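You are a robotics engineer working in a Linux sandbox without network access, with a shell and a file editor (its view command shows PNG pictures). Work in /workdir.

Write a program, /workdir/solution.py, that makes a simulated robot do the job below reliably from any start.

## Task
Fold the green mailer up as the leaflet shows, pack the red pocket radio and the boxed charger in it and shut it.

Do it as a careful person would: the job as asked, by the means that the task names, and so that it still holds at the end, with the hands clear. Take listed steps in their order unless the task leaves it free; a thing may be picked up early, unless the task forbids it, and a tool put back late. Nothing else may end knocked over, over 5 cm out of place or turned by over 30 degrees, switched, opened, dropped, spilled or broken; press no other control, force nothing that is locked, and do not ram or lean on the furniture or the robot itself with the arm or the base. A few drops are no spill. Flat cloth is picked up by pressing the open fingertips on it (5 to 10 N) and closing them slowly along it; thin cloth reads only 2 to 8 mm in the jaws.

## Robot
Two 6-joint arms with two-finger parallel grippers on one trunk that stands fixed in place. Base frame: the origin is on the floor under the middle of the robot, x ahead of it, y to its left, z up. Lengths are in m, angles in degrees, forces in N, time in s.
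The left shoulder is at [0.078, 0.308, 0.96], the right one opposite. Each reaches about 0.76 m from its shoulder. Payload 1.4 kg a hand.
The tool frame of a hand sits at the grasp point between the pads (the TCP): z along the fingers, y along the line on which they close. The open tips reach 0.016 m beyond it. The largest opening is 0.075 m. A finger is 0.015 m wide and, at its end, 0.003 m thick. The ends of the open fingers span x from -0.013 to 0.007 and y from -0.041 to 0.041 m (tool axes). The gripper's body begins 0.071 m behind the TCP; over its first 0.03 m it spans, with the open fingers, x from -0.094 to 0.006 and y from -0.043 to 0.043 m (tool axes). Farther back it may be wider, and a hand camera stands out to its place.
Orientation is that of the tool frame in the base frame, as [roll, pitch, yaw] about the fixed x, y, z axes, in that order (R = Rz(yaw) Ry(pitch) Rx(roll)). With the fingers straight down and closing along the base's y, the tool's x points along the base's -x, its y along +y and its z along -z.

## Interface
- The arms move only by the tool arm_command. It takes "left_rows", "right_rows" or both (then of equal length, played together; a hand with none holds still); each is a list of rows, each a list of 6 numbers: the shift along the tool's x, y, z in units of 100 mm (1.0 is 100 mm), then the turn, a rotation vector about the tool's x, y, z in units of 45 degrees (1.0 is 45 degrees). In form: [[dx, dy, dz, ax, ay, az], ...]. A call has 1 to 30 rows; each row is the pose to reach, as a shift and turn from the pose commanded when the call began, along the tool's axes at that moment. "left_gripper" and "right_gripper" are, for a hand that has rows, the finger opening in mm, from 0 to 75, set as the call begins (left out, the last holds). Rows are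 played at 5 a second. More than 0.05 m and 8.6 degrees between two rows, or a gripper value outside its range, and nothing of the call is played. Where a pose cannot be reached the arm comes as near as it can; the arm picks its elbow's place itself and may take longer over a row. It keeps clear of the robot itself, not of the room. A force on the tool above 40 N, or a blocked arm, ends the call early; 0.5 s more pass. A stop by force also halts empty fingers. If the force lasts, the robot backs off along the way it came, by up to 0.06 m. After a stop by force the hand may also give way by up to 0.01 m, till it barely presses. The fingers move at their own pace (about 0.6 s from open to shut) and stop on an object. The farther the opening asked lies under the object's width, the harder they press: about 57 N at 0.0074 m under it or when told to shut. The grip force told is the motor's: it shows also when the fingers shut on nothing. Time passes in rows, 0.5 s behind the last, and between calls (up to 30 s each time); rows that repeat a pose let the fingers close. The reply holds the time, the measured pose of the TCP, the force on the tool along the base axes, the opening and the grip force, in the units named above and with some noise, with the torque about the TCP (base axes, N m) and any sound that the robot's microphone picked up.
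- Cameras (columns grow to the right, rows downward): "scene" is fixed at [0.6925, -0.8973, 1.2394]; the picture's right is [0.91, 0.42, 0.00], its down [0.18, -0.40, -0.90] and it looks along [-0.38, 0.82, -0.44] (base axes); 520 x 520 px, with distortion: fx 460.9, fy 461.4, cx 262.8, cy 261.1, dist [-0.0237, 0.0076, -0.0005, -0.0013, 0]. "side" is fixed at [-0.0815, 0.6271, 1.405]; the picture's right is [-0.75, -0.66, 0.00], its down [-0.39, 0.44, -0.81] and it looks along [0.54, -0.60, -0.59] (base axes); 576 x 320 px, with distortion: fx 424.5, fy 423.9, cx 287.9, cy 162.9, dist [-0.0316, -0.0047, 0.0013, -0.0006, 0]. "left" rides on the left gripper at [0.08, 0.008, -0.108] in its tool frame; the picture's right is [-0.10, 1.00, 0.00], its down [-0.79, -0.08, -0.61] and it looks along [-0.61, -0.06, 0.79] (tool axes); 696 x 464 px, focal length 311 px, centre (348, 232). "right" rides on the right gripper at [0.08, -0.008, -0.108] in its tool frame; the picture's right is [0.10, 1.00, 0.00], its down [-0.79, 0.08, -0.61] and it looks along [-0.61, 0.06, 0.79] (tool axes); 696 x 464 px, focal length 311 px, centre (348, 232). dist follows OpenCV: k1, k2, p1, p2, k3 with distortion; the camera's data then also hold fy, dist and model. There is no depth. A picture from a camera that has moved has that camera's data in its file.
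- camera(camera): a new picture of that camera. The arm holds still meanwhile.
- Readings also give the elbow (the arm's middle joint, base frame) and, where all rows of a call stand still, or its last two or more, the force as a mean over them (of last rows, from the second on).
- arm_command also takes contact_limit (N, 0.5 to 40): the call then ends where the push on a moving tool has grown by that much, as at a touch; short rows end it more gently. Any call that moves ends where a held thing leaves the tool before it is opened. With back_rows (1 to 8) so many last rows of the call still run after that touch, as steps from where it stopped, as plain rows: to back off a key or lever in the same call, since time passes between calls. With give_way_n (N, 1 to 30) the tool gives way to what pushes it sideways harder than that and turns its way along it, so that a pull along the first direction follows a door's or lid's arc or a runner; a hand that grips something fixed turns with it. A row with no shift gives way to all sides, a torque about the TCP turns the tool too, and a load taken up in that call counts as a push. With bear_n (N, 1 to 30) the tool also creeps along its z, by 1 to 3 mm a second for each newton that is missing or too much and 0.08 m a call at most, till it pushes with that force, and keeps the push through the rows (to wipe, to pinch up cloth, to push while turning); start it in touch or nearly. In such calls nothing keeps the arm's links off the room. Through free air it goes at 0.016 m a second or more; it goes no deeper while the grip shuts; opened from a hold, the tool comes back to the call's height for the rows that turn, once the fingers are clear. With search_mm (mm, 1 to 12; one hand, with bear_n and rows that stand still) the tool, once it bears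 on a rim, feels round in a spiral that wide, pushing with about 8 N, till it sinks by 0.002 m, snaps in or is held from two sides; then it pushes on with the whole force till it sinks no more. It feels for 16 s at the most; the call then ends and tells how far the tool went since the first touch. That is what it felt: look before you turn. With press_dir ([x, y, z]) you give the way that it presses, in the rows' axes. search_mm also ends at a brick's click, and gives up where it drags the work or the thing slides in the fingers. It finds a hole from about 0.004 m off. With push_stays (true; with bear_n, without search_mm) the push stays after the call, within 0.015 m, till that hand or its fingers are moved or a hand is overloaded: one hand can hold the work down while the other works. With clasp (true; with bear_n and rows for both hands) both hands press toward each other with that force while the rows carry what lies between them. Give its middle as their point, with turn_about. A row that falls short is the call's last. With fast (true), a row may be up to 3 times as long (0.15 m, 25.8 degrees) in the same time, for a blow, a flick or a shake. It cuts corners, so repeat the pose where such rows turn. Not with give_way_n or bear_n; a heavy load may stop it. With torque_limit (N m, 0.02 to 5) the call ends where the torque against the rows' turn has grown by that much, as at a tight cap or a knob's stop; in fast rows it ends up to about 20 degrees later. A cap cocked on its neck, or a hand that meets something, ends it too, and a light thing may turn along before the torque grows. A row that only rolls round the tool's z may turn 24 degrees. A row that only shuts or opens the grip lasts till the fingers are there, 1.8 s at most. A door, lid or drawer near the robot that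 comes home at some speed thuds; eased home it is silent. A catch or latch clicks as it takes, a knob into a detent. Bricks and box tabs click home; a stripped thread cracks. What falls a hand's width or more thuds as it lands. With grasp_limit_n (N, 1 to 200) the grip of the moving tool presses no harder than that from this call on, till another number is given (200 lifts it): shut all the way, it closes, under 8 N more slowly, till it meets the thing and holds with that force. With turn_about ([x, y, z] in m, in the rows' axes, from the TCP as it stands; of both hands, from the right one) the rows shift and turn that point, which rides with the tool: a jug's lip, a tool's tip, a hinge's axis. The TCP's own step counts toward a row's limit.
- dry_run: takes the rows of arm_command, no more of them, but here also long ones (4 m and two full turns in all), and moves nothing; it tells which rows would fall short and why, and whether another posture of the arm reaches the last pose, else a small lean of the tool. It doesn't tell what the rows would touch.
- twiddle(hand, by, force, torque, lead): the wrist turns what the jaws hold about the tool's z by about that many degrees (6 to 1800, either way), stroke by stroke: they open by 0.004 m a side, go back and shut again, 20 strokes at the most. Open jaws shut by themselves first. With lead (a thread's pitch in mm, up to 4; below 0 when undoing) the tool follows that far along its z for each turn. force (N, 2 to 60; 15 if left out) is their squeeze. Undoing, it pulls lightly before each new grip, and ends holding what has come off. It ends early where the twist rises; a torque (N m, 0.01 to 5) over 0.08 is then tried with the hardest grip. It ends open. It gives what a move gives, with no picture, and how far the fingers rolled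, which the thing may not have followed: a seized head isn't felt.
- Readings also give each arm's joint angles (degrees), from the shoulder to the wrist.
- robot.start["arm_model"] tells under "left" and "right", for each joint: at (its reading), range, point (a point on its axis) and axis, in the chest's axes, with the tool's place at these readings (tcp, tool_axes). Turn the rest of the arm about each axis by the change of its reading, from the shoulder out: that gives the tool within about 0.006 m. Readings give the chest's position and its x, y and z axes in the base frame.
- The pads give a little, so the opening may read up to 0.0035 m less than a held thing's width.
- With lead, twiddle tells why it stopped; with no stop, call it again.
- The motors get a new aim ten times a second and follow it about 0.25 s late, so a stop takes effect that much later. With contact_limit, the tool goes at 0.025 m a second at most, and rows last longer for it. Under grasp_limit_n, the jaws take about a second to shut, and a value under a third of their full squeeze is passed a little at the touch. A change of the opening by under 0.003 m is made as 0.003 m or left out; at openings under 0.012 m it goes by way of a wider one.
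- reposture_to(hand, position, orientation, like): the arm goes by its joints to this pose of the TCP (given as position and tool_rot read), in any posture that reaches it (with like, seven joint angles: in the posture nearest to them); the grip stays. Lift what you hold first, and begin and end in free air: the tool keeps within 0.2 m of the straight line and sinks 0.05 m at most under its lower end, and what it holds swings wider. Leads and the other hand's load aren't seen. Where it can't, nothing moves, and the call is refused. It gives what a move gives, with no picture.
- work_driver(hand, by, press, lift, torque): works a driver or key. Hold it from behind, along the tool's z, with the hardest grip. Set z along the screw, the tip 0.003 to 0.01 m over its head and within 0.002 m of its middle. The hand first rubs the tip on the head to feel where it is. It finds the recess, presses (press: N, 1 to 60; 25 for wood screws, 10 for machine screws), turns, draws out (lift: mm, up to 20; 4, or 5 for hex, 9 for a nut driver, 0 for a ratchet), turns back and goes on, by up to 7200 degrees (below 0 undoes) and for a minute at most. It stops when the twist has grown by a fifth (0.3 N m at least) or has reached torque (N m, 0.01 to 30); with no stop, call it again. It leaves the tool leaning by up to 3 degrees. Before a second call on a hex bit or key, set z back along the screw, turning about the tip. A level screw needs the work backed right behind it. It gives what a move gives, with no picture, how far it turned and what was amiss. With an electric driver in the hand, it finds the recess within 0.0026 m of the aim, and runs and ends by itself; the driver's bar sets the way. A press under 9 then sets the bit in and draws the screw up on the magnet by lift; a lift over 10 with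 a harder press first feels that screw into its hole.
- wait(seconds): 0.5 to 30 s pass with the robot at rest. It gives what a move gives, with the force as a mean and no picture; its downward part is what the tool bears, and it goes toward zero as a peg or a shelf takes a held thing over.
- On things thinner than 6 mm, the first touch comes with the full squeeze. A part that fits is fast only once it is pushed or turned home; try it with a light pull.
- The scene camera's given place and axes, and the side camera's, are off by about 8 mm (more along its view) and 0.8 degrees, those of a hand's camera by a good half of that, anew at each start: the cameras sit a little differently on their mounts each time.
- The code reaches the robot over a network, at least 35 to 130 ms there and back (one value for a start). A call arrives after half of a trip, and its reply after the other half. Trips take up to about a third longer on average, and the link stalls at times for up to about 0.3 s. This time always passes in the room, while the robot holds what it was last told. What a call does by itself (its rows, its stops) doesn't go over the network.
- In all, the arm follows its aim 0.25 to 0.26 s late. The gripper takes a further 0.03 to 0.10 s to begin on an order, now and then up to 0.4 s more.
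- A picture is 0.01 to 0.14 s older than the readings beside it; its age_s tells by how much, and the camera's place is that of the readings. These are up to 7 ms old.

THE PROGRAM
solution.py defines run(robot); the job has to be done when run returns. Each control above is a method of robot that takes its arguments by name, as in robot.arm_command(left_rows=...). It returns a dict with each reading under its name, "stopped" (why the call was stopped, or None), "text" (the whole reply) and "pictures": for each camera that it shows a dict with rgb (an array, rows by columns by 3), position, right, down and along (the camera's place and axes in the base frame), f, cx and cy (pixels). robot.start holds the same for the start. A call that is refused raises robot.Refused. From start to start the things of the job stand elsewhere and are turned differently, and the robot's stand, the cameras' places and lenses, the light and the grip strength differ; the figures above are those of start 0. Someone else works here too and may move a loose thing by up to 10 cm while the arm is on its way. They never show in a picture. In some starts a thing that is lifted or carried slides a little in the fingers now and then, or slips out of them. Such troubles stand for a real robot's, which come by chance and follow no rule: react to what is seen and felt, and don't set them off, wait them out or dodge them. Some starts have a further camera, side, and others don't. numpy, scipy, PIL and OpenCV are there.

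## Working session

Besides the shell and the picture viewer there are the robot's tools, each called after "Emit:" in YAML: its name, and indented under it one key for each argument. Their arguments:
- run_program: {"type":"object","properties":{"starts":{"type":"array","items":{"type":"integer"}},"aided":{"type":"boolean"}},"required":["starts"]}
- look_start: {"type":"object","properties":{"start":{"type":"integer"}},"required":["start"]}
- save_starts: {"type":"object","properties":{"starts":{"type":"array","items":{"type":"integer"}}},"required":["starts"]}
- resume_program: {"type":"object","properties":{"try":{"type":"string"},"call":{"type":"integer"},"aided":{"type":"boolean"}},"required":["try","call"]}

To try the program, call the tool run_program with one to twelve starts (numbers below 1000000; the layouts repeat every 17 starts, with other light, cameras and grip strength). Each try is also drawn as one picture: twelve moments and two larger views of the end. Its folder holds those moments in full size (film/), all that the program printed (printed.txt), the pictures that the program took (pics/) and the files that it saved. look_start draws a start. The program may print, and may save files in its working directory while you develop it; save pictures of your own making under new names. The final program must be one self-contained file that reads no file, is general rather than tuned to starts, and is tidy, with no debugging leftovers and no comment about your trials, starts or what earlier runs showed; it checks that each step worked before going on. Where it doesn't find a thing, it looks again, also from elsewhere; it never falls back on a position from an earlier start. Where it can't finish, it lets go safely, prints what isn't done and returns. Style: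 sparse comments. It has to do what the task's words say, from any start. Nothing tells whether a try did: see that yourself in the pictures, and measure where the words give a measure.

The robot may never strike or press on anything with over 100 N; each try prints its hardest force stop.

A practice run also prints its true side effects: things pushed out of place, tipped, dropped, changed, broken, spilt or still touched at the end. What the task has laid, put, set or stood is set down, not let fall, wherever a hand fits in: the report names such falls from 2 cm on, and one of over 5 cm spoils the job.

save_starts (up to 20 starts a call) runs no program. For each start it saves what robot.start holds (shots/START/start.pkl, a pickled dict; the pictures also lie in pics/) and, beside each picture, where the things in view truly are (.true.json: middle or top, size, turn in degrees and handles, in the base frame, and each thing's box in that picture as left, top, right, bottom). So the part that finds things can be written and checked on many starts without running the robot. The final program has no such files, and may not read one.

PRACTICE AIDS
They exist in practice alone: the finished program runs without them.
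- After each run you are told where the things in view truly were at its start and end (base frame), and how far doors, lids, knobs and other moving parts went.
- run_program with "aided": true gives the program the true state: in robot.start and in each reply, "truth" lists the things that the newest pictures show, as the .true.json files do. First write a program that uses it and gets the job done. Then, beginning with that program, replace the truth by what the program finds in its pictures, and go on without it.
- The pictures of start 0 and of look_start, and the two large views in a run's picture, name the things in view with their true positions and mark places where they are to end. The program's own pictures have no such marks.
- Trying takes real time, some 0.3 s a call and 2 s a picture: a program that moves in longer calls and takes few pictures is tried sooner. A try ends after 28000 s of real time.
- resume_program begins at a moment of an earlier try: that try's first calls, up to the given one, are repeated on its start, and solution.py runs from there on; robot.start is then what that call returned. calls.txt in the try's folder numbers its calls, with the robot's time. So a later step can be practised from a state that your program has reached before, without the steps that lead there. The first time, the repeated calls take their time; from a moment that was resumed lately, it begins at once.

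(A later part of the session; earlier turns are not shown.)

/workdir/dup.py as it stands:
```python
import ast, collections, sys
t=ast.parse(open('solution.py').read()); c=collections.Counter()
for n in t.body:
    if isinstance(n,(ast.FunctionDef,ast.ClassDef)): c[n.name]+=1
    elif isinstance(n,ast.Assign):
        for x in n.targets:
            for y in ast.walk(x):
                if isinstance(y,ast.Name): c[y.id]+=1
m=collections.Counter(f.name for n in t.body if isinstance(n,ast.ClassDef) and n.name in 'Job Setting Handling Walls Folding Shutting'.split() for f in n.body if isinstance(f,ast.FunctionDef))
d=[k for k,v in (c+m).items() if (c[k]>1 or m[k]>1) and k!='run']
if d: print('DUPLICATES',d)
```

Emit:
run_program:
  starts: [40,41,48,35,36,42,39,44]
  aided: true

```text
start 40: the program ran to its end; ended at 891 s after 474 calls; force stops 0; side effects: none; picture: runs/080_start40/film.png
truly, at the start (base frame, m): green mailer middle [0.548, -0.133, 0.741], turned 53.0 degrees; red pocket radio middle [0.703, -0.307, 0.749], turned -6.0 degrees; green mailer inside top [0.545, -0.13, 0.743], turned 53.0 degrees; boxed charger middle [0.511, 0.251, 0.748], turned 159.0 degrees; green mailer tuck flap middle [0.361, 0.01, 0.741], turned to -0.0 degrees (shut 90.0, open 0.0); green mailer lid middle [0.421, -0.036, 0.741], turned to -0.0 degrees (shut 90.0, open 0.0); green mailer right lid wing middle [0.484, 0.046, 0.741], turned to 0.0 degrees (shut 90.0, open 0.0); green mailer left back ear middle [0.417, -0.174, 0.741], turned to 0.0 degrees (shut 90.0, open 0.0); green mailer left lid wing middle [0.358, -0.118, 0.741], turned to 0.0 degrees (shut 90.0, open 0.0); green mailer left inner wall middle [0.435, -0.281, 0.741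], turned to -0.0 degrees (shut 90.0, open 0.0); green mailer left wall top middle [0.454, -0.256, 0.741], turned to -0.0 degrees (shut 90.0, open 0.0); green mailer left outer wall middle [0.474, -0.23, 0.741], turned to -0.0 degrees (shut 90.0, open 0.0); green mailer back wall middle [0.484, -0.084, 0.741], turned to -0.0 degrees (shut 90.0, open 0.0); green mailer right back ear middle [0.553, 0.004, 0.741], turned to 0.0 degrees (shut 90.0, open 0.0); green mailer left front ear middle [0.543, -0.27, 0.741], turned to -0.0 degrees (shut 90.0, open 0.0); green mailer right outer wall middle [0.622, -0.036, 0.741], turned to -0.0 degrees (shut 90.0, open 0.0)
truly, at the end (base frame, m): green mailer middle [0.37, 0.245, 0.793], turned -129.0 degrees; red pocket radio middle [0.376, -0.022, 0.749], turned 87.0 degrees; green mailer inside top [0.371, 0.244, 0.789], turned -129.0 degrees; boxed charger middle [0.505, 0.365, 0.748], turned -171.0 degrees; green mailer right front ear middle [0.335, 0.158, 0.822], turned to 89.4 degrees (shut 90.0, open 0.0); green mailer right outer wall middle [0.334, 0.154, 0.793], turned to 89.5 degrees (shut 90.0, open 0.0); green mailer right inner wall middle [0.339, 0.159, 0.793], turned to 84.6 degrees (shut 90.0, open 0.0); green mailer right wall top middle [0.358, 0.139, 0.793], turned to 94.7 degrees (shut 90.0, open 0.0); green mailer front wall middle [0.393, 0.227, 0.845], turned to 89.7 degrees (shut 90.0, open 0.0); green mailer right back ear middle [0.335, 0.158, 0.764], turned to 89.4 degrees (shut 90.0, open 0.0); green mailer right lid wing middle [0.389, 0.097, 0.743], turned to 1.3 degrees (shut 90.0, open 0.0); green mailer back wall middle [0.393, 0.227, 0.742], turned to 90.5 degrees (shut 90.0, open 0.0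); green mailer left front ear middle [0.448, 0.298, 0.822], turned to 89.4 degrees (shut 90.0, open 0.0); green mailer lid middle [0.454, 0.177, 0.742], turned to 0.2 degrees (shut 90.0, open 0.0); green mailer left inner wall middle [0.447, 0.294, 0.793], turned to 84.6 degrees (shut 90.0, open 0.0); green mailer left outer wall middle [0.452, 0.299, 0.793], turned to 89.5 degrees (shut 90.0, open 0.0)
truly, parts that move: green mailer tuck flap turns from 90 (shut) to 0 (open) degrees: -0 at the start, -0.9 to -0 on the way, -0.4 at the end; green mailer lid turns from 90 (shut) to 0 (open) degrees: -0 at the start, -3.1 to 6.7 on the way, 0.2 at the end; green mailer right lid wing turns from 90 (shut) to 0 (open) degrees: 0 at the start, -1.8 to 1.5 on the way, 1.3 at the end; green mailer left back ear turns from 90 (shut) to 0 (open) degrees: 0 at the start, -23.6 to 157.7 on the way, 89.4 at the end; green mailer left lid wing turns from 90 (shut) to 0 (open) degrees: 0 at the start, -1.7 to 0 on the way, -1.3 at the end; green mailer left inner wall turns from 90 (shut) to 0 (open) degrees: -0 at the start, -1.3 to 109.5 on the way, 84.6 at the end; green mailer left wall top turns from 90 (shut) to 0 (open) degrees: -0 at the start, -0.1 to 99.3 on the way, 94.6 at the end; green mailer left outer wall turns from 90 (shut) to 0 (open) degrees: -0 at the start, -0.1 to 90.4 on the way, 89.5 at the end
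#474 TROUBLE in packing: the mailer is not seen in the shape that it should have

start 41: the program ran to its end; ended at 1055 s after 533 calls; force stops 0; side effects: none; picture: runs/080_start41/film.png
truly, at the start (base frame, m): green mailer middle [0.309, -0.064, 0.741], turned 143.0 degrees; red pocket radio middle [0.282, -0.352, 0.749], turned -169.0 degrees; green mailer inside top [0.307, -0.067, 0.743], turned 143.0 degrees; boxed charger middle [0.287, 0.228, 0.748], turned 105.0 degrees; green mailer left back ear middle [0.352, -0.194, 0.741], turned to 0.0 degrees (shut 90.0, open 0.0); green mailer left lid wing middle [0.296, -0.253, 0.741], turned to 0.0 degrees (shut 90.0, open 0.0); green mailer left outer wall middle [0.408, -0.137, 0.741], turned to -0.0 degrees (shut 90.0, open 0.0); green mailer back wall middle [0.261, -0.128, 0.741], turned to -0.0 degrees (shut 90.0, open 0.0); green mailer left wall top middle [0.434, -0.156, 0.741], turned to -0.0 degrees (shut 90.0, open 0.0); green mailer lid middle [0.214, -0.192, 0.741], turned to -0.0 degrees (shut 90.0, open 0.0); green mailer left inner wall middle [0.459, -0.175, 0.741], turned to -0.0 degrees (shut 90.0, open 0.0); green mailer right front ear middle [0.267, 0.067, 0.741], turned to -0.0 degrees (shut 90.0, open 0.0); green mailer tuck flap middle [0.169, -0.252, 0.741], turned to -0.0 degrees (shut 90.0, open 0.0); green mailer right outer wall middle [0.211, 0.01, 0.741], turned to -0.0 degrees (shut 90.0, open 0.0); green mailer right wall top middle [0.185, 0.029, 0.741], turned to -0.0 degrees (shut 90.0, open 0.0); green mailer left front ear middle [0.447, -0.068, 0.741], turned to -0.0 degrees (shut 90.0, open 0.0)
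truly, at the end (base frame, m): green mailer middle [0.379, -0.026, 0.742], turned -90.0 degrees; red pocket radio middle [0.387, -0.016, 0.752], turned -90.0 degrees; green mailer inside top [0.383, -0.026, 0.743], turned -90.0 degrees; boxed charger middle [0.281, 0.373, 0.748], turned -161.0 degrees; green mailer left lid wing middle [0.433, 0.076, 0.85], turned to -0.1 degrees (shut 90.0, open 0.0); green mailer left wall top middle [0.379, 0.064, 0.799], turned to 94.6 degrees (shut 90.0, open 0.0); green mailer left outer wall middle [0.379, 0.067, 0.771], turned to 89.5 degrees (shut 90.0, open 0.0); green mailer left inner wall middle [0.379, 0.06, 0.771], turned to 84.7 degrees (shut 90.0, open 0.0); green mailer left back ear middle [0.409, 0.064, 0.769], turned to 89.4 degrees (shut 90.0, open 0.0); green mailer tuck flap middle [0.434, -0.027, 0.925], turned to -1.0 degrees (shut 90.0, open 0.0); green mailer lid middle [0.432, -0.027, 0.849], turned to -0.6 degrees (shut 90.0, open 0.0); green mailer front wall middle [0.327, -0.026, 0.77], turned to 89.4 degrees (shut 90.0, open 0.0); green mailer back wall middle [0.431, -0.027, 0.771], turned to 89.4 degrees (shut 90.0, open 0.0); leaflet middle [0.528, 0.321, 0.873], turned -79.0 degrees; green mailer right wall top middle [0.378, -0.117, 0.799], turned to 94.9 degrees (shut 90.0, open 0.0); green mailer right lid wing middle [0.431, -0.13, 0.85], turned to -0.0 degrees (shut 90.0, open 0.0)
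truly, parts that move: green mailer left back ear turns from 90 (shut) to 0 (open) degrees: 0 at the start, -23.2 to 152.9 on the way, 89.4 at the end; green mailer left lid wing turns from 90 (shut) to 0 (open) degrees: 0 at the start, -0.1 to 0.1 on the way, -0.1 at the end; green mailer left outer wall turns from 90 (shut) to 0 (open) degrees: -0 at the start, -0 to 90.4 on the way, 89.5 at the end; green mailer back wall turns from 90 (shut) to 0 (open) degrees: -0 at the start, -0 to 147.5 on the way, 89.4 at the end; green mailer left wall top turns from 90 (shut) to 0 (open) degrees: -0 at the start, -0 to 95.4 on the way, 94.6 at the end; green mailer lid turns from 90 (shut) to 0 (open) degrees: -0 at the start, -2.7 to 8 on the way, -0.6 at the end; green mailer left inner wall turns from 90 (shut) to 0 (open) degrees: -0 at the start, -1.4 to 109 on the way, 84.7 at the end; green mailer right front ear turns from 90 (shut) to 0 (open) degrees: -0 at the start, -30.5 to 171.9 on the way, 89.4 at the end
  #67 right hand out of reach, approached as far as the arm can: row 12 (row 12: the arm would meet the robot's body; short by 0.007 m and 1.0 degrees)
  #72 right hand out of reach, approached as far as the arm can: row 1 (row 1: the arm would meet the robot's body; short by 0.007 m and 2.0 degrees)
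#531 TROUBLE in packing: the charger is not to be seen

start 48: the program ran to its end; ended at 1084 s after 592 calls; force stops 0; side effects: none; picture: runs/080_start48/film.png
truly, at the start (base frame, m): green mailer middle [0.422, 0.001, 0.741], turned -152.0 degrees; red pocket radio middle [0.329, -0.261, 0.749], turned 49.0 degrees; green mailer inside top [0.424, -0.003, 0.743], turned -152.0 degrees; boxed charger middle [0.321, 0.424, 0.748], turned 126.0 degrees; leaflet middle [0.562, 0.422, 0.873], turned -102.0 degrees; green mailer right lid wing middle [0.405, -0.188, 0.741], turned to 0.0 degrees (shut 90.0, open 0.0); green mailer right back ear middle [0.359, -0.121, 0.741], turned to 0.0 degrees (shut 90.0, open 0.0); green mailer tuck flap middle [0.531, -0.207, 0.741], turned to -0.0 degrees (shut 90.0, open 0.0); green mailer right inner wall middle [0.257, -0.085, 0.741], turned to -0.0 degrees (shut 90.0, open 0.0); green mailer right wall top middle [0.285, -0.071, 0.741], turned to -0.0 degrees (shut 90.0, open 0.0)
truly, at the end (base frame, m): green mailer middle [0.358, -0.03, 0.741], turned -90.0 degrees; red pocket radio middle [0.368, -0.02, 0.752], turned 89.0 degrees; green mailer inside top [0.362, -0.03, 0.743], turned -90.0 degrees; boxed charger middle [0.366, -0.04, 0.769], turned -89.0 degrees; leaflet middle [0.571, 0.417, 0.873], turned -99.0 degrees; green mailer right wall top middle [0.359, -0.12, 0.799], turned to 94.7 degrees (shut 90.0, open 0.0); green mailer right front ear middle [0.329, -0.121, 0.769], turned to 89.4 degrees (shut 90.0, open 0.0); green mailer right outer wall middle [0.359, -0.124, 0.771], turned to 89.5 degrees (shut 90.0, open 0.0); green mailer right inner wall middle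 [0.359, -0.117, 0.771], turned to 84.6 degrees (shut 90.0, open 0.0); green mailer right lid wing middle [0.36, -0.111, 0.776], turned to 92.1 degrees (shut 90.0, open 0.0); green mailer right back ear middle [0.387, -0.12, 0.769], turned to 89.5 degrees (shut 90.0, open 0.0); green mailer left wall top middle [0.357, 0.06, 0.799], turned to 94.7 degrees (shut 90.0, open 0.0); green mailer left front ear middle [0.328, 0.06, 0.769], turned to 89.4 degrees (shut 90.0, open 0.0); green mailer left outer wall middle [0.357, 0.063, 0.771], turned to 89.5 degrees (shut 90.0, open 0.0); green mailer left inner wall middle [0.357, 0.056, 0.771], turned to 84.6 degrees (shut 90.0, open 0.0); green mailer left lid wing middle [0.358, 0.051, 0.776], turned to 92.1 degrees (shut 90.0, open 0.0)
truly, parts that move: green mailer right lid wing turns from 90 (shut) to 0 (open) degrees: 0 at the start, -2.1 to 171.7 on the way, 92.1 at the end; green mailer right back ear turns from 90 (shut) to 0 (open) degrees: 0 at the start, -23.9 to 157.5 on the way, 89.5 at the end; green mailer tuck flap turns from 90 (shut) to 0 (open) degrees: -0 at the start, -1.5 to 121.1 on the way, 88.1 at the end; green mailer right inner wall turns from 90 (shut) to 0 (open) degrees: -0 at the start, -1.3 to 109.6 on the way, 84.6 at the end; green mailer right wall top turns from 90 (shut) to 0 (open) degrees: -0 at the start, -8.4 to 105.8 on the way, 94.7 at the end; green mailer lid turns from 90 (shut) to 0 (open) degrees: -0 at the start, -3.3 to 91.5 on the way, 91.5 at the end; green mailer left front ear turns from 90 (shut) to 0 (open) degrees: -0 at the start, -29.8 to 170.7 on the way, 89.4 at the end; green mailer front wall turns from 90 (shut) to 0 (open) degrees: 0 at the start, -0.9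 to 147.7 on the way, 89.3 at the end
DONE 592 1938

start 35: the program ran to its end; ended at 890 s after 475 calls; force stops 0; side effects: none; picture: runs/080_start35/film.png
truly, at the start (base frame, m): green mailer middle [0.384, 0.005, 0.741], turned -78.0 degrees; red pocket radio middle [0.618, -0.226, 0.749], turned -123.0 degrees; green mailer inside top [0.388, 0.006, 0.743], turned -78.0 degrees; boxed charger middle [0.407, 0.428, 0.748], turned 91.0 degrees; green mailer left inner wall middle [0.346, 0.187, 0.741], turned to -0.0 degrees (shut 90.0, open 0.0); green mailer left wall top middle [0.352, 0.157, 0.741], turned to -0.0 degrees (shut 90.0, open 0.0); green mailer left outer wall middle [0.359, 0.125, 0.741], turned to -0.0 degrees (shut 90.0, open 0.0); green mailer left back ear middle [0.438, 0.131, 0.741], turned to 0.0 degrees (shut 90.0, open 0.0); green mailer left front ear middle [0.284, 0.099, 0.741], turned to -0.0 degrees (shut 90.0, open 0.0); green mailer left lid wing middle [0.519, 0.139, 0.741], turned to 0.0 degrees (shut 90.0, open 0.0); green mailer front wall middle [0.306, -0.011, 0.741], turned to 0.0 degrees (shut 90.0, open 0.0); green mailer back wall middle [0.463, 0.022, 0.741], turned to -0.0 degrees (shut 90.0, open 0.0); green mailer lid middle [0.54, 0.038, 0.741], turned to -0.0 degrees (shut 90.0, open 0.0); green mailer tuck flap middle [0.614, 0.053, 0.741], turned to -0.0 degrees (shut 90.0, open 0.0); green mailer right outer wall middle [0.409, -0.115, 0.741], turned to -0.0 degrees (shut 90.0, open 0.0); green mailer right back ear middle [0.485, -0.089, 0.741], turned to 0.0 degrees (shut 90.0, open 0.0)
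truly, at the end (base frame, m): green mailer middle [0.387, 0.183, 0.741], turned -160.0 degrees; red pocket radio middle [0.371, -0.022, 0.749], turned -89.0 degrees; green mailer inside top [0.388, 0.179, 0.743], turned -160.0 degrees; boxed charger middle [0.407, 0.428, 0.748], turned 91.0 degrees; green mailer right lid wing middle [0.306, 0.104, 0.85], turned to 0.5 degrees (shut 90.0, open 0.0); green mailer right wall top middle [0.302, 0.151, 0.799], turned to 94.7 degrees (shut 90.0, open 0.0); green mailer tuck flap middle [0.401, 0.145, 0.924], turned to -0.8 degrees (shut 90.0, open 0.0); green mailer right outer wall middle [0.299, 0.15, 0.771], turned to 89.6 degrees (shut 90.0, open 0.0); green mailer right inner wall middle [0.306, 0.153, 0.771], turned to 84.5 degrees (shut 90.0, open 0.0); green mailer right front ear middle [0.292, 0.178, 0.769], turned to 89.5 degrees (shut 90.0, open 0.0); green mailer lid middle [0.403, 0.14, 0.849], turned to 3.8 degrees (shut 90.0, open 0.0); green mailer front wall middle [0.369, 0.231, 0.77], turned to 90.3 degrees (shut 90.0, open 0.0); green mailer back wall middle [0.404, 0.135, 0.771], turned to 91.2 degrees (shut 90.0, open 0.0); green mailer left lid wing middle [0.5, 0.175, 0.85], turned to -1.3 degrees (shut 90.0, open 0.0); green mailer left wall top middle [0.471, 0.214, 0.799], turned to 94.7 degrees (shut 90.0, open 0.0); green mailer left inner wall middle [0.468, 0.213, 0.771], turned to 84.5 degrees (shut 90.0, open 0.0)
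truly, parts that move: green mailer left inner wall turns from 90 (shut) to 0 (open) degrees: -0 at the start, -1.6 to 109.9 on the way, 84.5 at the end; green mailer left wall top turns from 90 (shut) to 0 (open) degrees: -0 at the start, -0 to 98.8 on the way, 94.7 at the end; green mailer left outer wall turns from 90 (shut) to 0 (open) degrees: -0 at the start, -0 to 90.4 on the way, 89.5 at the end; green mailer left back ear turns from 90 (shut) to 0 (open) degrees: 0 at the start, -23.4 to 157.6 on the way, 89.5 at the end; green mailer left front ear turns from 90 (shut) to 0 (open) degrees: -0 at the start, -26.5 to 171.6 on the way, 89.5 at the end; green mailer left lid wing turns from 90 (shut) to 0 (open) degrees: 0 at the start, -1.4 to 0.1 on the way, -1.3 at the end; green mailer front wall turns from 90 (shut) to 0 (open) degrees: 0 at the start, 0 to 146.1 on the way, 90.3 at the end; green mailer back wall turns from 90 (shut) to 0 (open) degrees: -0 at the start, -0 to 147.6 on the way, 91.2 at the end
  #65 right hand out of reach, approached as far as the arm can: row 10 (row 10: the arm would meet the robot's body; short by 0.016 m and 0.0 degrees)
  #69 right hand out of reach, approached as far as the arm can: row 5 (row 5: the arm would meet the robot's body; short by 0.007 m and 1.0 degrees)
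  #79 right hand out of reach, approached as far as the arm can: row 9 (row 9: the arm would meet the robot's body; short by 0.008 m and 0.0 degrees)
  #83 right hand out of reach, approached as far as the arm can: row 5 (row 5: the arm would meet the robot's body; short by 0.006 m and 1.0 degrees)
#173 TIGHT route right 0.003
#204 AGAIN the left back ear does not stay folded in
#475 TROUBLE in packing: the mailer is not seen in the shape that it should have

start 36: the program ran to its end; ended at 1105 s after 614 calls; force stops 0; side effects: none; picture: runs/080_start36/film.png
truly, at the start (base frame, m): green mailer middle [0.351, -0.083, 0.741], turned -95.0 degrees; red pocket radio middle [0.433, -0.367, 0.749], turned -132.0 degrees; green mailer inside top [0.355, -0.084, 0.743], turned -95.0 degrees; boxed charger middle [0.308, 0.205, 0.748], turned 44.0 degrees; green mailer left front ear middle [0.282, 0.035, 0.741], turned to -0.0 degrees (shut 90.0, open 0.0); green mailer left outer wall middle [0.362, 0.039, 0.741], turned to -0.0 degrees (shut 90.0, open 0.0); green mailer front wall middle [0.271, -0.076, 0.741], turned to 0.0 degrees (shut 90.0, open 0.0); green mailer left wall top middle [0.364, 0.071, 0.741], turned to -0.0 degrees (shut 90.0, open 0.0); green mailer left inner wall middle [0.367, 0.102, 0.741], turned to -0.0 degrees (shut 90.0, open 0.0); green mailer left back ear middle [0.439, 0.022, 0.741], turned to 0.0 degrees (shut 90.0, open 0.0); green mailer back wall middle [0.431, -0.09, 0.741], turned to -0.0 degrees (shut 90.0, open 0.0); green mailer right front ear middle [0.263, -0.189, 0.741], turned to -0.0 degrees (shut 90.0, open 0.0); green mailer right outer wall middle [0.34, -0.205, 0.741], turned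 to -0.0 degrees (shut 90.0, open 0.0); green mailer left lid wing middle [0.519, 0.006, 0.741], turned to 0.0 degrees (shut 90.0, open 0.0); green mailer lid middle [0.51, -0.097, 0.741], turned to -0.0 degrees (shut 90.0, open 0.0); green mailer right wall top middle [0.338, -0.238, 0.741], turned to -0.0 degrees (shut 90.0, open 0.0)
truly, at the end (base frame, m): green mailer middle [0.351, -0.034, 0.741], turned -91.0 degrees; red pocket radio middle [0.36, -0.024, 0.752], turned -91.0 degrees; green mailer inside top [0.355, -0.034, 0.743], turned -91.0 degrees; boxed charger middle [0.362, -0.045, 0.769], turned -92.0 degrees; leaflet middle [0.582, 0.316, 0.873], turned -90.0 degrees; green mailer right wall top middle [0.35, -0.124, 0.799], turned to 94.6 degrees (shut 90.0, open 0.0); green mailer right front ear middle [0.321, -0.124, 0.769], turned to 89.4 degrees (shut 90.0, open 0.0); green mailer right outer wall middle [0.35, -0.127, 0.771], turned to 89.5 degrees (shut 90.0, open 0.0); green mailer right inner wall middle [0.35, -0.12, 0.771], turned to 84.6 degrees (shut 90.0, open 0.0); green mailer right lid wing middle [0.351, -0.115, 0.776], turned to 91.8 degrees (shut 90.0, open 0.0); green mailer right back ear middle [0.379, -0.124, 0.769], turned to 89.5 degrees (shut 90.0, open 0.0); green mailer left wall top middle [0.353, 0.056, 0.799], turned to 94.7 degrees (shut 90.0, open 0.0); green mailer left front ear middle [0.323, 0.057, 0.769], turned to 89.4 degrees (shut 90.0, open 0.0); green mailer left outer wall middle [0.353, 0.06, 0.771], turned to 89.6 degrees (shut 90.0, open 0.0); green mailer left inner wall middle [0.353, 0.052, 0.771], turned to 84.6 degrees (shut 90.0, open 0.0); green mailer left lid wing middle [0.354, 0.047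, 0.776], turned to 92.6 degrees (shut 90.0, open 0.0)
truly, parts that move: green mailer left front ear turns from 90 (shut) to 0 (open) degrees: -0 at the start, -30.1 to 172 on the way, 89.4 at the end; green mailer left outer wall turns from 90 (shut) to 0 (open) degrees: -0 at the start, -0 to 90.4 on the way, 89.6 at the end; green mailer front wall turns from 90 (shut) to 0 (open) degrees: 0 at the start, 0 to 147.7 on the way, 89.3 at the end; green mailer left wall top turns from 90 (shut) to 0 (open) degrees: -0 at the start, -0.2 to 99.2 on the way, 94.7 at the end; green mailer left inner wall turns from 90 (shut) to 0 (open) degrees: -0 at the start, -1.2 to 109 on the way, 84.6 at the end; green mailer left back ear turns from 90 (shut) to 0 (open) degrees: 0 at the start, -24.6 to 158 on the way, 89.5 at the end; green mailer back wall turns from 90 (shut) to 0 (open) degrees: -0 at the start, -0 to 148.1 on the way, 91.2 at the end; green mailer right front ear turns from 90 (shut) to 0 (open) degrees: -0 at the start, -30.1 to 171.9 on the way, 89.4 at the end
  #77 right hand out of reach, approached as far as the arm can: row 9 (row 9: the arm would meet the robot's body; short by 0.004 m and 0.0 degrees)
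  #81 right hand out of reach, approached as far as the arm can: row 5 (row 5: the arm would meet the robot's body; short by 0.009 m and 1.0 degrees)
  #91 right hand out of reach, approached as far as the arm can: row 10 (row 10: the arm would meet the robot's body; short by 0.012 m and 0.0 degrees)
  #95 right hand out of reach, approached as far as the arm can: row 4 (row 4: the arm would meet the robot's body; short by 0.004 m and 0.0 degrees)
  #105 right hand out of reach, approached as far as the arm can: row 9 (row 9: the arm would meet the robot's body; short by 0.006 m and 0.0 degrees)
  #109 right hand out of reach, approached as far as the arm can: row 4 (row 4: the arm would meet the robot's body; short by 0.005 m and 1.0 degrees)
#155 ASTRAY ['right'] [np.float64(1.4522031645741578)]
#193 TIGHT route right 0.002
DONE 614 1909

start 42: the program ran to its end; ended at 1145 s after 636 calls; force stops 0; side effects: none; picture: runs/080_start42/film.png
truly, at the start (base frame, m): green mailer middle [0.349, -0.029, 0.741], turned 20.0 degrees; red pocket radio middle [0.359, -0.21, 0.749], turned -178.0 degrees; green mailer inside top [0.348, -0.025, 0.743], turned 20.0 degrees; boxed charger middle [0.276, 0.48, 0.748], turned -109.0 degrees; green mailer left front ear middle [0.27, -0.141, 0.741], turned to -0.0 degrees (shut 90.0, open 0.0); green mailer front wall middle [0.376, -0.104, 0.741], turned to 0.0 degrees (shut 90.0, open 0.0); green mailer left outer wall middle [0.234, -0.07, 0.741], turned to -0.0 degrees (shut 90.0, open 0.0); green mailer right lid wing middle [0.392, 0.157, 0.741], turned to 0.0 degrees (shut 90.0, open 0.0); green mailer tuck flap middle [0.27, 0.192, 0.741], turned to -0.0 degrees (shut 90.0, open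 0.0); green mailer left wall top middle [0.203, -0.081, 0.741], turned to -0.0 degrees (shut 90.0, open 0.0); green mailer lid middle [0.295, 0.122, 0.741], turned to -0.0 degrees (shut 90.0, open 0.0); green mailer left inner wall middle [0.174, -0.091, 0.741], turned to -0.0 degrees (shut 90.0, open 0.0); green mailer left back ear middle [0.217, 0.008, 0.741], turned to 0.0 degrees (shut 90.0, open 0.0); green mailer back wall middle [0.322, 0.047, 0.741], turned to -0.0 degrees (shut 90.0, open 0.0); green mailer right back ear middle [0.428, 0.084, 0.741], turned to 0.0 degrees (shut 90.0, open 0.0); green mailer right front ear middle [0.482, -0.065, 0.741], turned to -0.0 degrees (shut 90.0, open 0.0)
truly, at the end (base frame, m): green mailer middle [0.363, -0.032, 0.742], turned -92.0 degrees; red pocket radio middle [0.372, -0.024, 0.752], turned -92.0 degrees; green mailer inside top [0.367, -0.032, 0.743], turned -92.0 degrees; boxed charger middle [0.371, -0.044, 0.77], turned 88.0 degrees; leaflet middle [0.574, 0.5, 0.873], turned -90.0 degrees; green mailer right wall top middle [0.36, -0.122, 0.799], turned to 94.9 degrees (shut 90.0, open 0.0); green mailer right front ear middle [0.33, -0.121, 0.769], turned to 89.4 degrees (shut 90.0, open 0.0); green mailer right outer wall middle [0.359, -0.125, 0.771], turned to 89.5 degrees (shut 90.0, open 0.0); green mailer right inner wall middle [0.36, -0.118, 0.771], turned to 84.4 degrees (shut 90.0, open 0.0); green mailer right lid wing middle [0.361, -0.114, 0.776], turned to 90.8 degrees (shut 90.0, open 0.0); green mailer right back ear middle [0.388, -0.123, 0.769], turned to 89.5 degrees (shut 90.0, open 0.0); green mailer left wall top middle [0.367, 0.058, 0.799], turned to 94.8 degrees (shut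 90.0, open 0.0); green mailer left front ear middle [0.337, 0.059, 0.769], turned to 89.4 degrees (shut 90.0, open 0.0); green mailer left outer wall middle [0.367, 0.062, 0.771], turned to 89.5 degrees (shut 90.0, open 0.0); green mailer left inner wall middle [0.366, 0.054, 0.771], turned to 84.5 degrees (shut 90.0, open 0.0); green mailer left lid wing middle [0.367, 0.05, 0.776], turned to 88.9 degrees (shut 90.0, open 0.0)
truly, parts that move: green mailer left front ear turns from 90 (shut) to 0 (open) degrees: -0 at the start, -27.9 to 171.3 on the way, 89.4 at the end; green mailer front wall turns from 90 (shut) to 0 (open) degrees: 0 at the start, -1 to 146.8 on the way, 89.2 at the end; green mailer left outer wall turns from 90 (shut) to 0 (open) degrees: -0 at the start, -0 to 90.4 on the way, 89.5 at the end; green mailer right lid wing turns from 90 (shut) to 0 (open) degrees: 0 at the start, -1 to 171.7 on the way, 90.8 at the end; green mailer tuck flap turns from 90 (shut) to 0 (open) degrees: -0 at the start, -1.5 to 118 on the way, 88 at the end; green mailer left wall top turns from 90 (shut) to 0 (open) degrees: -0 at the start, -0 to 95.4 on the way, 94.8 at the end; green mailer lid turns from 90 (shut) to 0 (open) degrees: -0 at the start, -2.4 to 91.5 on the way, 91.5 at the end; green mailer left inner wall turns from 90 (shut) to 0 (open) degrees: -0 at the start, -1.8 to 109.6 on the way, 84.5 at the end
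#198 TIGHT route right 0.000
DONE 636 2005

start 39: the program ran to its end; ended at 1096 s after 591 calls; force stops 0; side effects: none; picture: runs/080_start39/film.png
truly, at the start (base frame, m): green mailer middle [0.385, -0.174, 0.741], turned -128.0 degrees; red pocket radio middle [0.474, -0.438, 0.749], turned 69.0 degrees; green mailer inside top [0.388, -0.177, 0.743], turned -128.0 degrees; boxed charger middle [0.427, 0.116, 0.748], turned 74.0 degrees; green mailer left front ear middle [0.392, -0.037, 0.741], turned to -0.0 degrees (shut 90.0, open 0.0); green mailer front wall middle [0.322, -0.125, 0.741], turned to 0.0 degrees (shut 90.0, open 0.0); green mailer left outer wall middle [0.461, -0.078, 0.741], turned to -0.0 degrees (shut 90.0, open 0.0); green mailer left wall top middle [0.481, -0.052, 0.741], turned to -0.0 degrees (shut 90.0, open 0.0); green mailer right front ear middle [0.254, -0.214, 0.741], turned to -0.0 degrees (shut 90.0, open 0.0); green mailer left inner wall middle [0.5, -0.028, 0.741], turned to -0.0 degrees (shut 90.0, open 0.0); green mailer right outer wall middle [0.31, -0.271, 0.741], turned to -0.0 degrees (shut 90.0, open 0.0); green mailer left back ear middle [0.517, -0.135, 0.741], turned to 0.0 degrees (shut 90.0, open 0.0); green mailer back wall middle [0.449, -0.224, 0.741], turned to -0.0 degrees (shut 90.0, open 0.0); green mailer right inner wall middle [0.27, -0.321, 0.741], turned to 0.0 degrees (shut 90.0, open 0.0); green mailer right wall top middle [0.29, -0.296, 0.741], turned to -0.0 degrees (shut 90.0, open 0.0); green mailer right back ear middle [0.378, -0.311, 0.741], turned to 0.0 degrees (shut 90.0, open 0.0)
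truly, at the end (base frame, m): green mailer middle [0.328, -0.014, 0.741], turned -114.0 degrees; red pocket radio middle [0.34, -0.007, 0.752], turned -115.0 degrees; green mailer inside top [0.332, -0.015, 0.743], turned -114.0 degrees; boxed charger middle [0.332, -0.028, 0.769], turned 65.0 degrees; green mailer right lid wing middle [0.321, -0.099, 0.849], turned to 93.3 degrees (shut 90.0, open 0.0); green mailer left lid wing middle [0.389, 0.049, 0.849], turned to 90.2 degrees (shut 90.0, open 0.0); green mailer tuck flap middle [0.35, -0.024, 0.904], turned to 77.6 degrees (shut 90.0, open 0.0); green mailer right wall top middle [0.291, -0.096, 0.799], turned to 94.8 degrees (shut 90.0, open 0.0); green mailer left wall top middle [0.366, 0.068, 0.799], turned to 94.8 degrees (shut 90.0, open 0.0); green mailer lid middle [0.374, -0.034, 0.849], turned to -0.1 degrees (shut 90.0, open 0.0); green mailer right outer wall middle [0.29, -0.099, 0.771], turned to 89.6 degrees (shut 90.0, open 0.0); green mailer left front ear middle [0.339, 0.08, 0.769], turned to 89.4 degrees (shut 90.0, open 0.0); green mailer right inner wall middle [0.293, -0.092, 0.771], turned to 84.5 degrees (shut 90.0, open 0.0); green mailer right back ear middle [0.317, -0.108, 0.769], turned to 89.5 degrees (shut 90.0, open 0.0); green mailer right front ear middle [0.265, -0.084, 0.769], turned to 89.4 degrees (shut 90.0, open 0.0); green mailer left outer wall middle [0.367, 0.071, 0.771], turned to 89.6 degrees (shut 90.0, open 0.0)
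truly, parts that move: green mailer left front ear turns from 90 (shut) to 0 (open) degrees: -0 at the start, -28.5 to 171.8 on the way, 89.4 at the end; green mailer front wall turns from 90 (shut) to 0 (open) degrees: 0 at the start, 0 to 147.4 on the way, 89.8 at the end; green mailer left outer wall turns from 90 (shut) to 0 (open) degrees: -0 at the start, -0 to 90.4 on the way, 89.6 at the end; green mailer left wall top turns from 90 (shut) to 0 (open) degrees: -0 at the start, -0 to 110.5 on the way, 94.8 at the end; green mailer right front ear turns from 90 (shut) to 0 (open) degrees: -0 at the start, -28.5 to 171.6 on the way, 89.4 at the end; green mailer left inner wall turns from 90 (shut) to 0 (open) degrees: -0 at the start, -1.3 to 108.9 on the way, 84.5 at the end; green mailer right outer wall turns from 90 (shut) to 0 (open) degrees: -0 at the start, -0 to 90.4 on the way, 89.6 at the end; green mailer left back ear turns from 90 (shut) to 0 (open) degrees: 0 at the start, -26.6 to 156.7 on the way, 89.5 at the end
  #77 right hand out of reach, approached as far as the arm can: row 15 (row 15: the arm would meet the robot's body; short by 0.008 m and 0.0 degrees)
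  #81 right hand out of reach, approached as far as the arm can: row 5 (row 5: the arm would meet the robot's body; short by 0.005 m and 1.0 degrees)
  #91 right hand out of reach, approached as far as the arm can: row 9 (row 9: the arm would meet the robot's body; short by 0.011 m and 0.0 degrees)
  #95 right hand out of reach, approached as far as the arm can: row 6 (row 6: the arm would meet the robot's body; short by 0.01 m and 1.0 degrees)
#177 TIGHT route right -0.009
#591 AGAIN the lid does not shut
#591 TROUBLE in shutting the lid: the lid does not shut

start 44: the program ran to its end; ended at 310 s after 177 calls; force stops 0; side effects: none; picture: runs/080_start44/film.png
truly, at the start (base frame, m): green mailer middle [0.453, -0.157, 0.741], turned -29.0 degrees; red pocket radio middle [0.552, -0.461, 0.749], turned 36.0 degrees; green mailer inside top [0.455, -0.154, 0.743], turned -29.0 degrees; boxed charger middle [0.385, 0.223, 0.748], turned -123.0 degrees; green mailer left inner wall middle [0.29, -0.066, 0.741], turned to -0.0 degrees (shut 90.0, open 0.0); green mailer left wall top middle [0.318, -0.082, 0.741], turned to -0.0 degrees (shut 90.0, open 0.0); green mailer left back ear middle [0.393, -0.033, 0.741], turned to 0.0 degrees (shut 90.0, open 0.0); green mailer left lid wing middle [0.441, 0.032, 0.741], turned to 0.0 degrees (shut 90.0, open 0.0); green mailer left outer wall middle [0.346, -0.097, 0.741], turned to -0.0 degrees (shut 90.0, open 0.0); green mailer left front ear middle [0.316, -0.171, 0.741], turned to -0.0 degrees (shut 90.0, open 0.0); green mailer back wall middle [0.492, -0.087, 0.741], turned to -0.0 degrees (shut 90.0, open 0.0); green mailer lid middle [0.531, -0.018, 0.741], turned to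 -0.0 degrees (shut 90.0, open 0.0); green mailer tuck flap middle [0.567, 0.048, 0.741], turned to -0.0 degrees (shut 90.0, open 0.0); green mailer front wall middle [0.414, -0.227, 0.741], turned to 0.0 degrees (shut 90.0, open 0.0); green mailer right lid wing middle [0.621, -0.068, 0.741], turned to 0.0 degrees (shut 90.0, open 0.0); green mailer right back ear middle [0.589, -0.143, 0.741], turned to 0.0 degrees (shut 90.0, open 0.0)
truly, at the end (base frame, m): green mailer middle [0.36, -0.188, 0.742], turned -108.0 degrees; red pocket radio middle [0.552, -0.461, 0.749], turned 36.0 degrees; green mailer inside top [0.364, -0.189, 0.743], turned -108.0 degrees; boxed charger middle [0.381, 0.367, 0.748], turned -167.0 degrees; green mailer left front ear middle [0.321, -0.056, 0.742], turned to 0.0 degrees (shut 90.0, open 0.0); green mailer right outer wall middle [0.321, -0.304, 0.741], turned to 0.0 degrees (shut 90.0, open 0.0); green mailer right front ear middle [0.249, -0.27, 0.742], turned to 0.0 degrees (shut 90.0, open 0.0); green mailer right wall top middle [0.311, -0.335, 0.742], turned to 0.2 degrees (shut 90.0, open 0.0); green mailer left outer wall middle [0.399, -0.072, 0.742], turned to -0.0 degrees (shut 90.0, open 0.0); green mailer left wall top middle [0.409, -0.041, 0.742], turned to -0.0 degrees (shut 90.0, open 0.0); green mailer right inner wall middle [0.301, -0.365, 0.742], turned to 0.1 degrees (shut 90.0, open 0.0); green mailer left inner wall middle [0.419, -0.011, 0.741], turned to 0.0 degrees (shut 90.0, open 0.0); green mailer right back ear middle [0.399, -0.32, 0.742], turned to 0.0 degrees (shut 90.0, open 0.0); green mailer front wall middle [0.284, -0.163, 0.742], turned to 0.0 degrees (shut 90.0, open 0.0); green mailer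 left back ear middle [0.471, -0.106, 0.742], turned to 0.0 degrees (shut 90.0, open 0.0); green mailer back wall middle [0.436, -0.214, 0.742], turned to -0.0 degrees (shut 90.0, open 0.0)
truly, parts that move: green mailer left inner wall turns from 90 (shut) to 0 (open) degrees: -0 at the start, -0 to -0 on the way, 0 at the end; green mailer left wall top turns from 90 (shut) to 0 (open) degrees: -0 at the start, -0 to -0 on the way, -0 at the end; green mailer left back ear turns from 90 (shut) to 0 (open) degrees: 0 at the start, 0 to 0 on the way, 0 at the end; green mailer left lid wing turns from 90 (shut) to 0 (open) degrees: 0 at the start, 0 to 0 on the way, 0 at the end; green mailer left outer wall turns from 90 (shut) to 0 (open) degrees: -0 at the start, -0 to -0 on the way, -0 at the end; green mailer left front ear turns from 90 (shut) to 0 (open) degrees: -0 at the start, -0 to -0 on the way, 0 at the end; green mailer back wall turns from 90 (shut) to 0 (open) degrees: -0 at the start, -0 to -0 on the way, -0 at the end; green mailer lid turns from 90 (shut) to 0 (open) degrees: -0 at the start, -0 to -0 on the way, 0 at the end
  #59 right hand out of reach, approached as far as the arm can: row 18 (row 18: the arm would meet the robot's body; short by 0.013 m and 0.0 degrees)
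  #63 right hand out of reach, approached as far as the arm can: row 5 (row 5: the arm would meet the robot's body; short by 0.004 m and 0.0 degrees)
  #74 right hand out of reach, approached as far as the arm can: row 1 (row 1: the arm would meet the robot's body; short by 0.008 m and 0.0 degrees)
#177 TROUBLE in placing the blank: the blank does not slide where it should
```

```bash
cd /workdir && wc -l src/*.py && ls runs | tail -12 && cat dev.sh && cat final.sh
```

```text
   202 src/arm.py
   121 src/calib.py
    86 src/card.py
   200 src/devx.py
   250 src/job.py
   146 src/kin.py
    24 src/main.py
   177 src/scene.py
   233 src/see.py
   302 src/setting.py
   176 src/shut.py
   201 src/steps.py
   103 src/walls.py
    20 src/x1.py
    23 src/x10.py
     7 src/x11.py
     5 src/x12.py
    15 src/x13.py
    31 src/x2.py
    58 src/x3.py
    29 src/x4.py
    15 src/x5.py
    13 src/x6.py
    11 src/x7.py
    10 src/x8.py
    18 src/x9.py
    11 src/y1.py
    10 src/y2.py
  2497 total
078_start40
078_start41
078_start48
079_start48
080_start35
080_start36
080_start39
080_start40
080_start41
080_start42
080_start44
080_start48
#!/bin/bash
# dev.sh FIRST LAST [checkpoint] [extra file]: development build
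cd /workdir; cat src/{kin,card,arm,see,scene,calib,job,setting,walls,steps,shut,main,devx}.py > solution.py
echo "FIRST, LAST, RESUME = $1, $2, '$3'" >> solution.py; [ -n "$4" ] && cat src/$4.py >> solution.py; python3 -m py_compile solution.py
python3 dup.py
#!/bin/bash
cd /workdir; cat src/{kin,card,arm,see,scene,calib,job,setting,walls,steps,shut,main}.py | grep -v '#D$' > solution.py; python3 -m py_compile solution.py; wc solution.py
python3 dup.py
```

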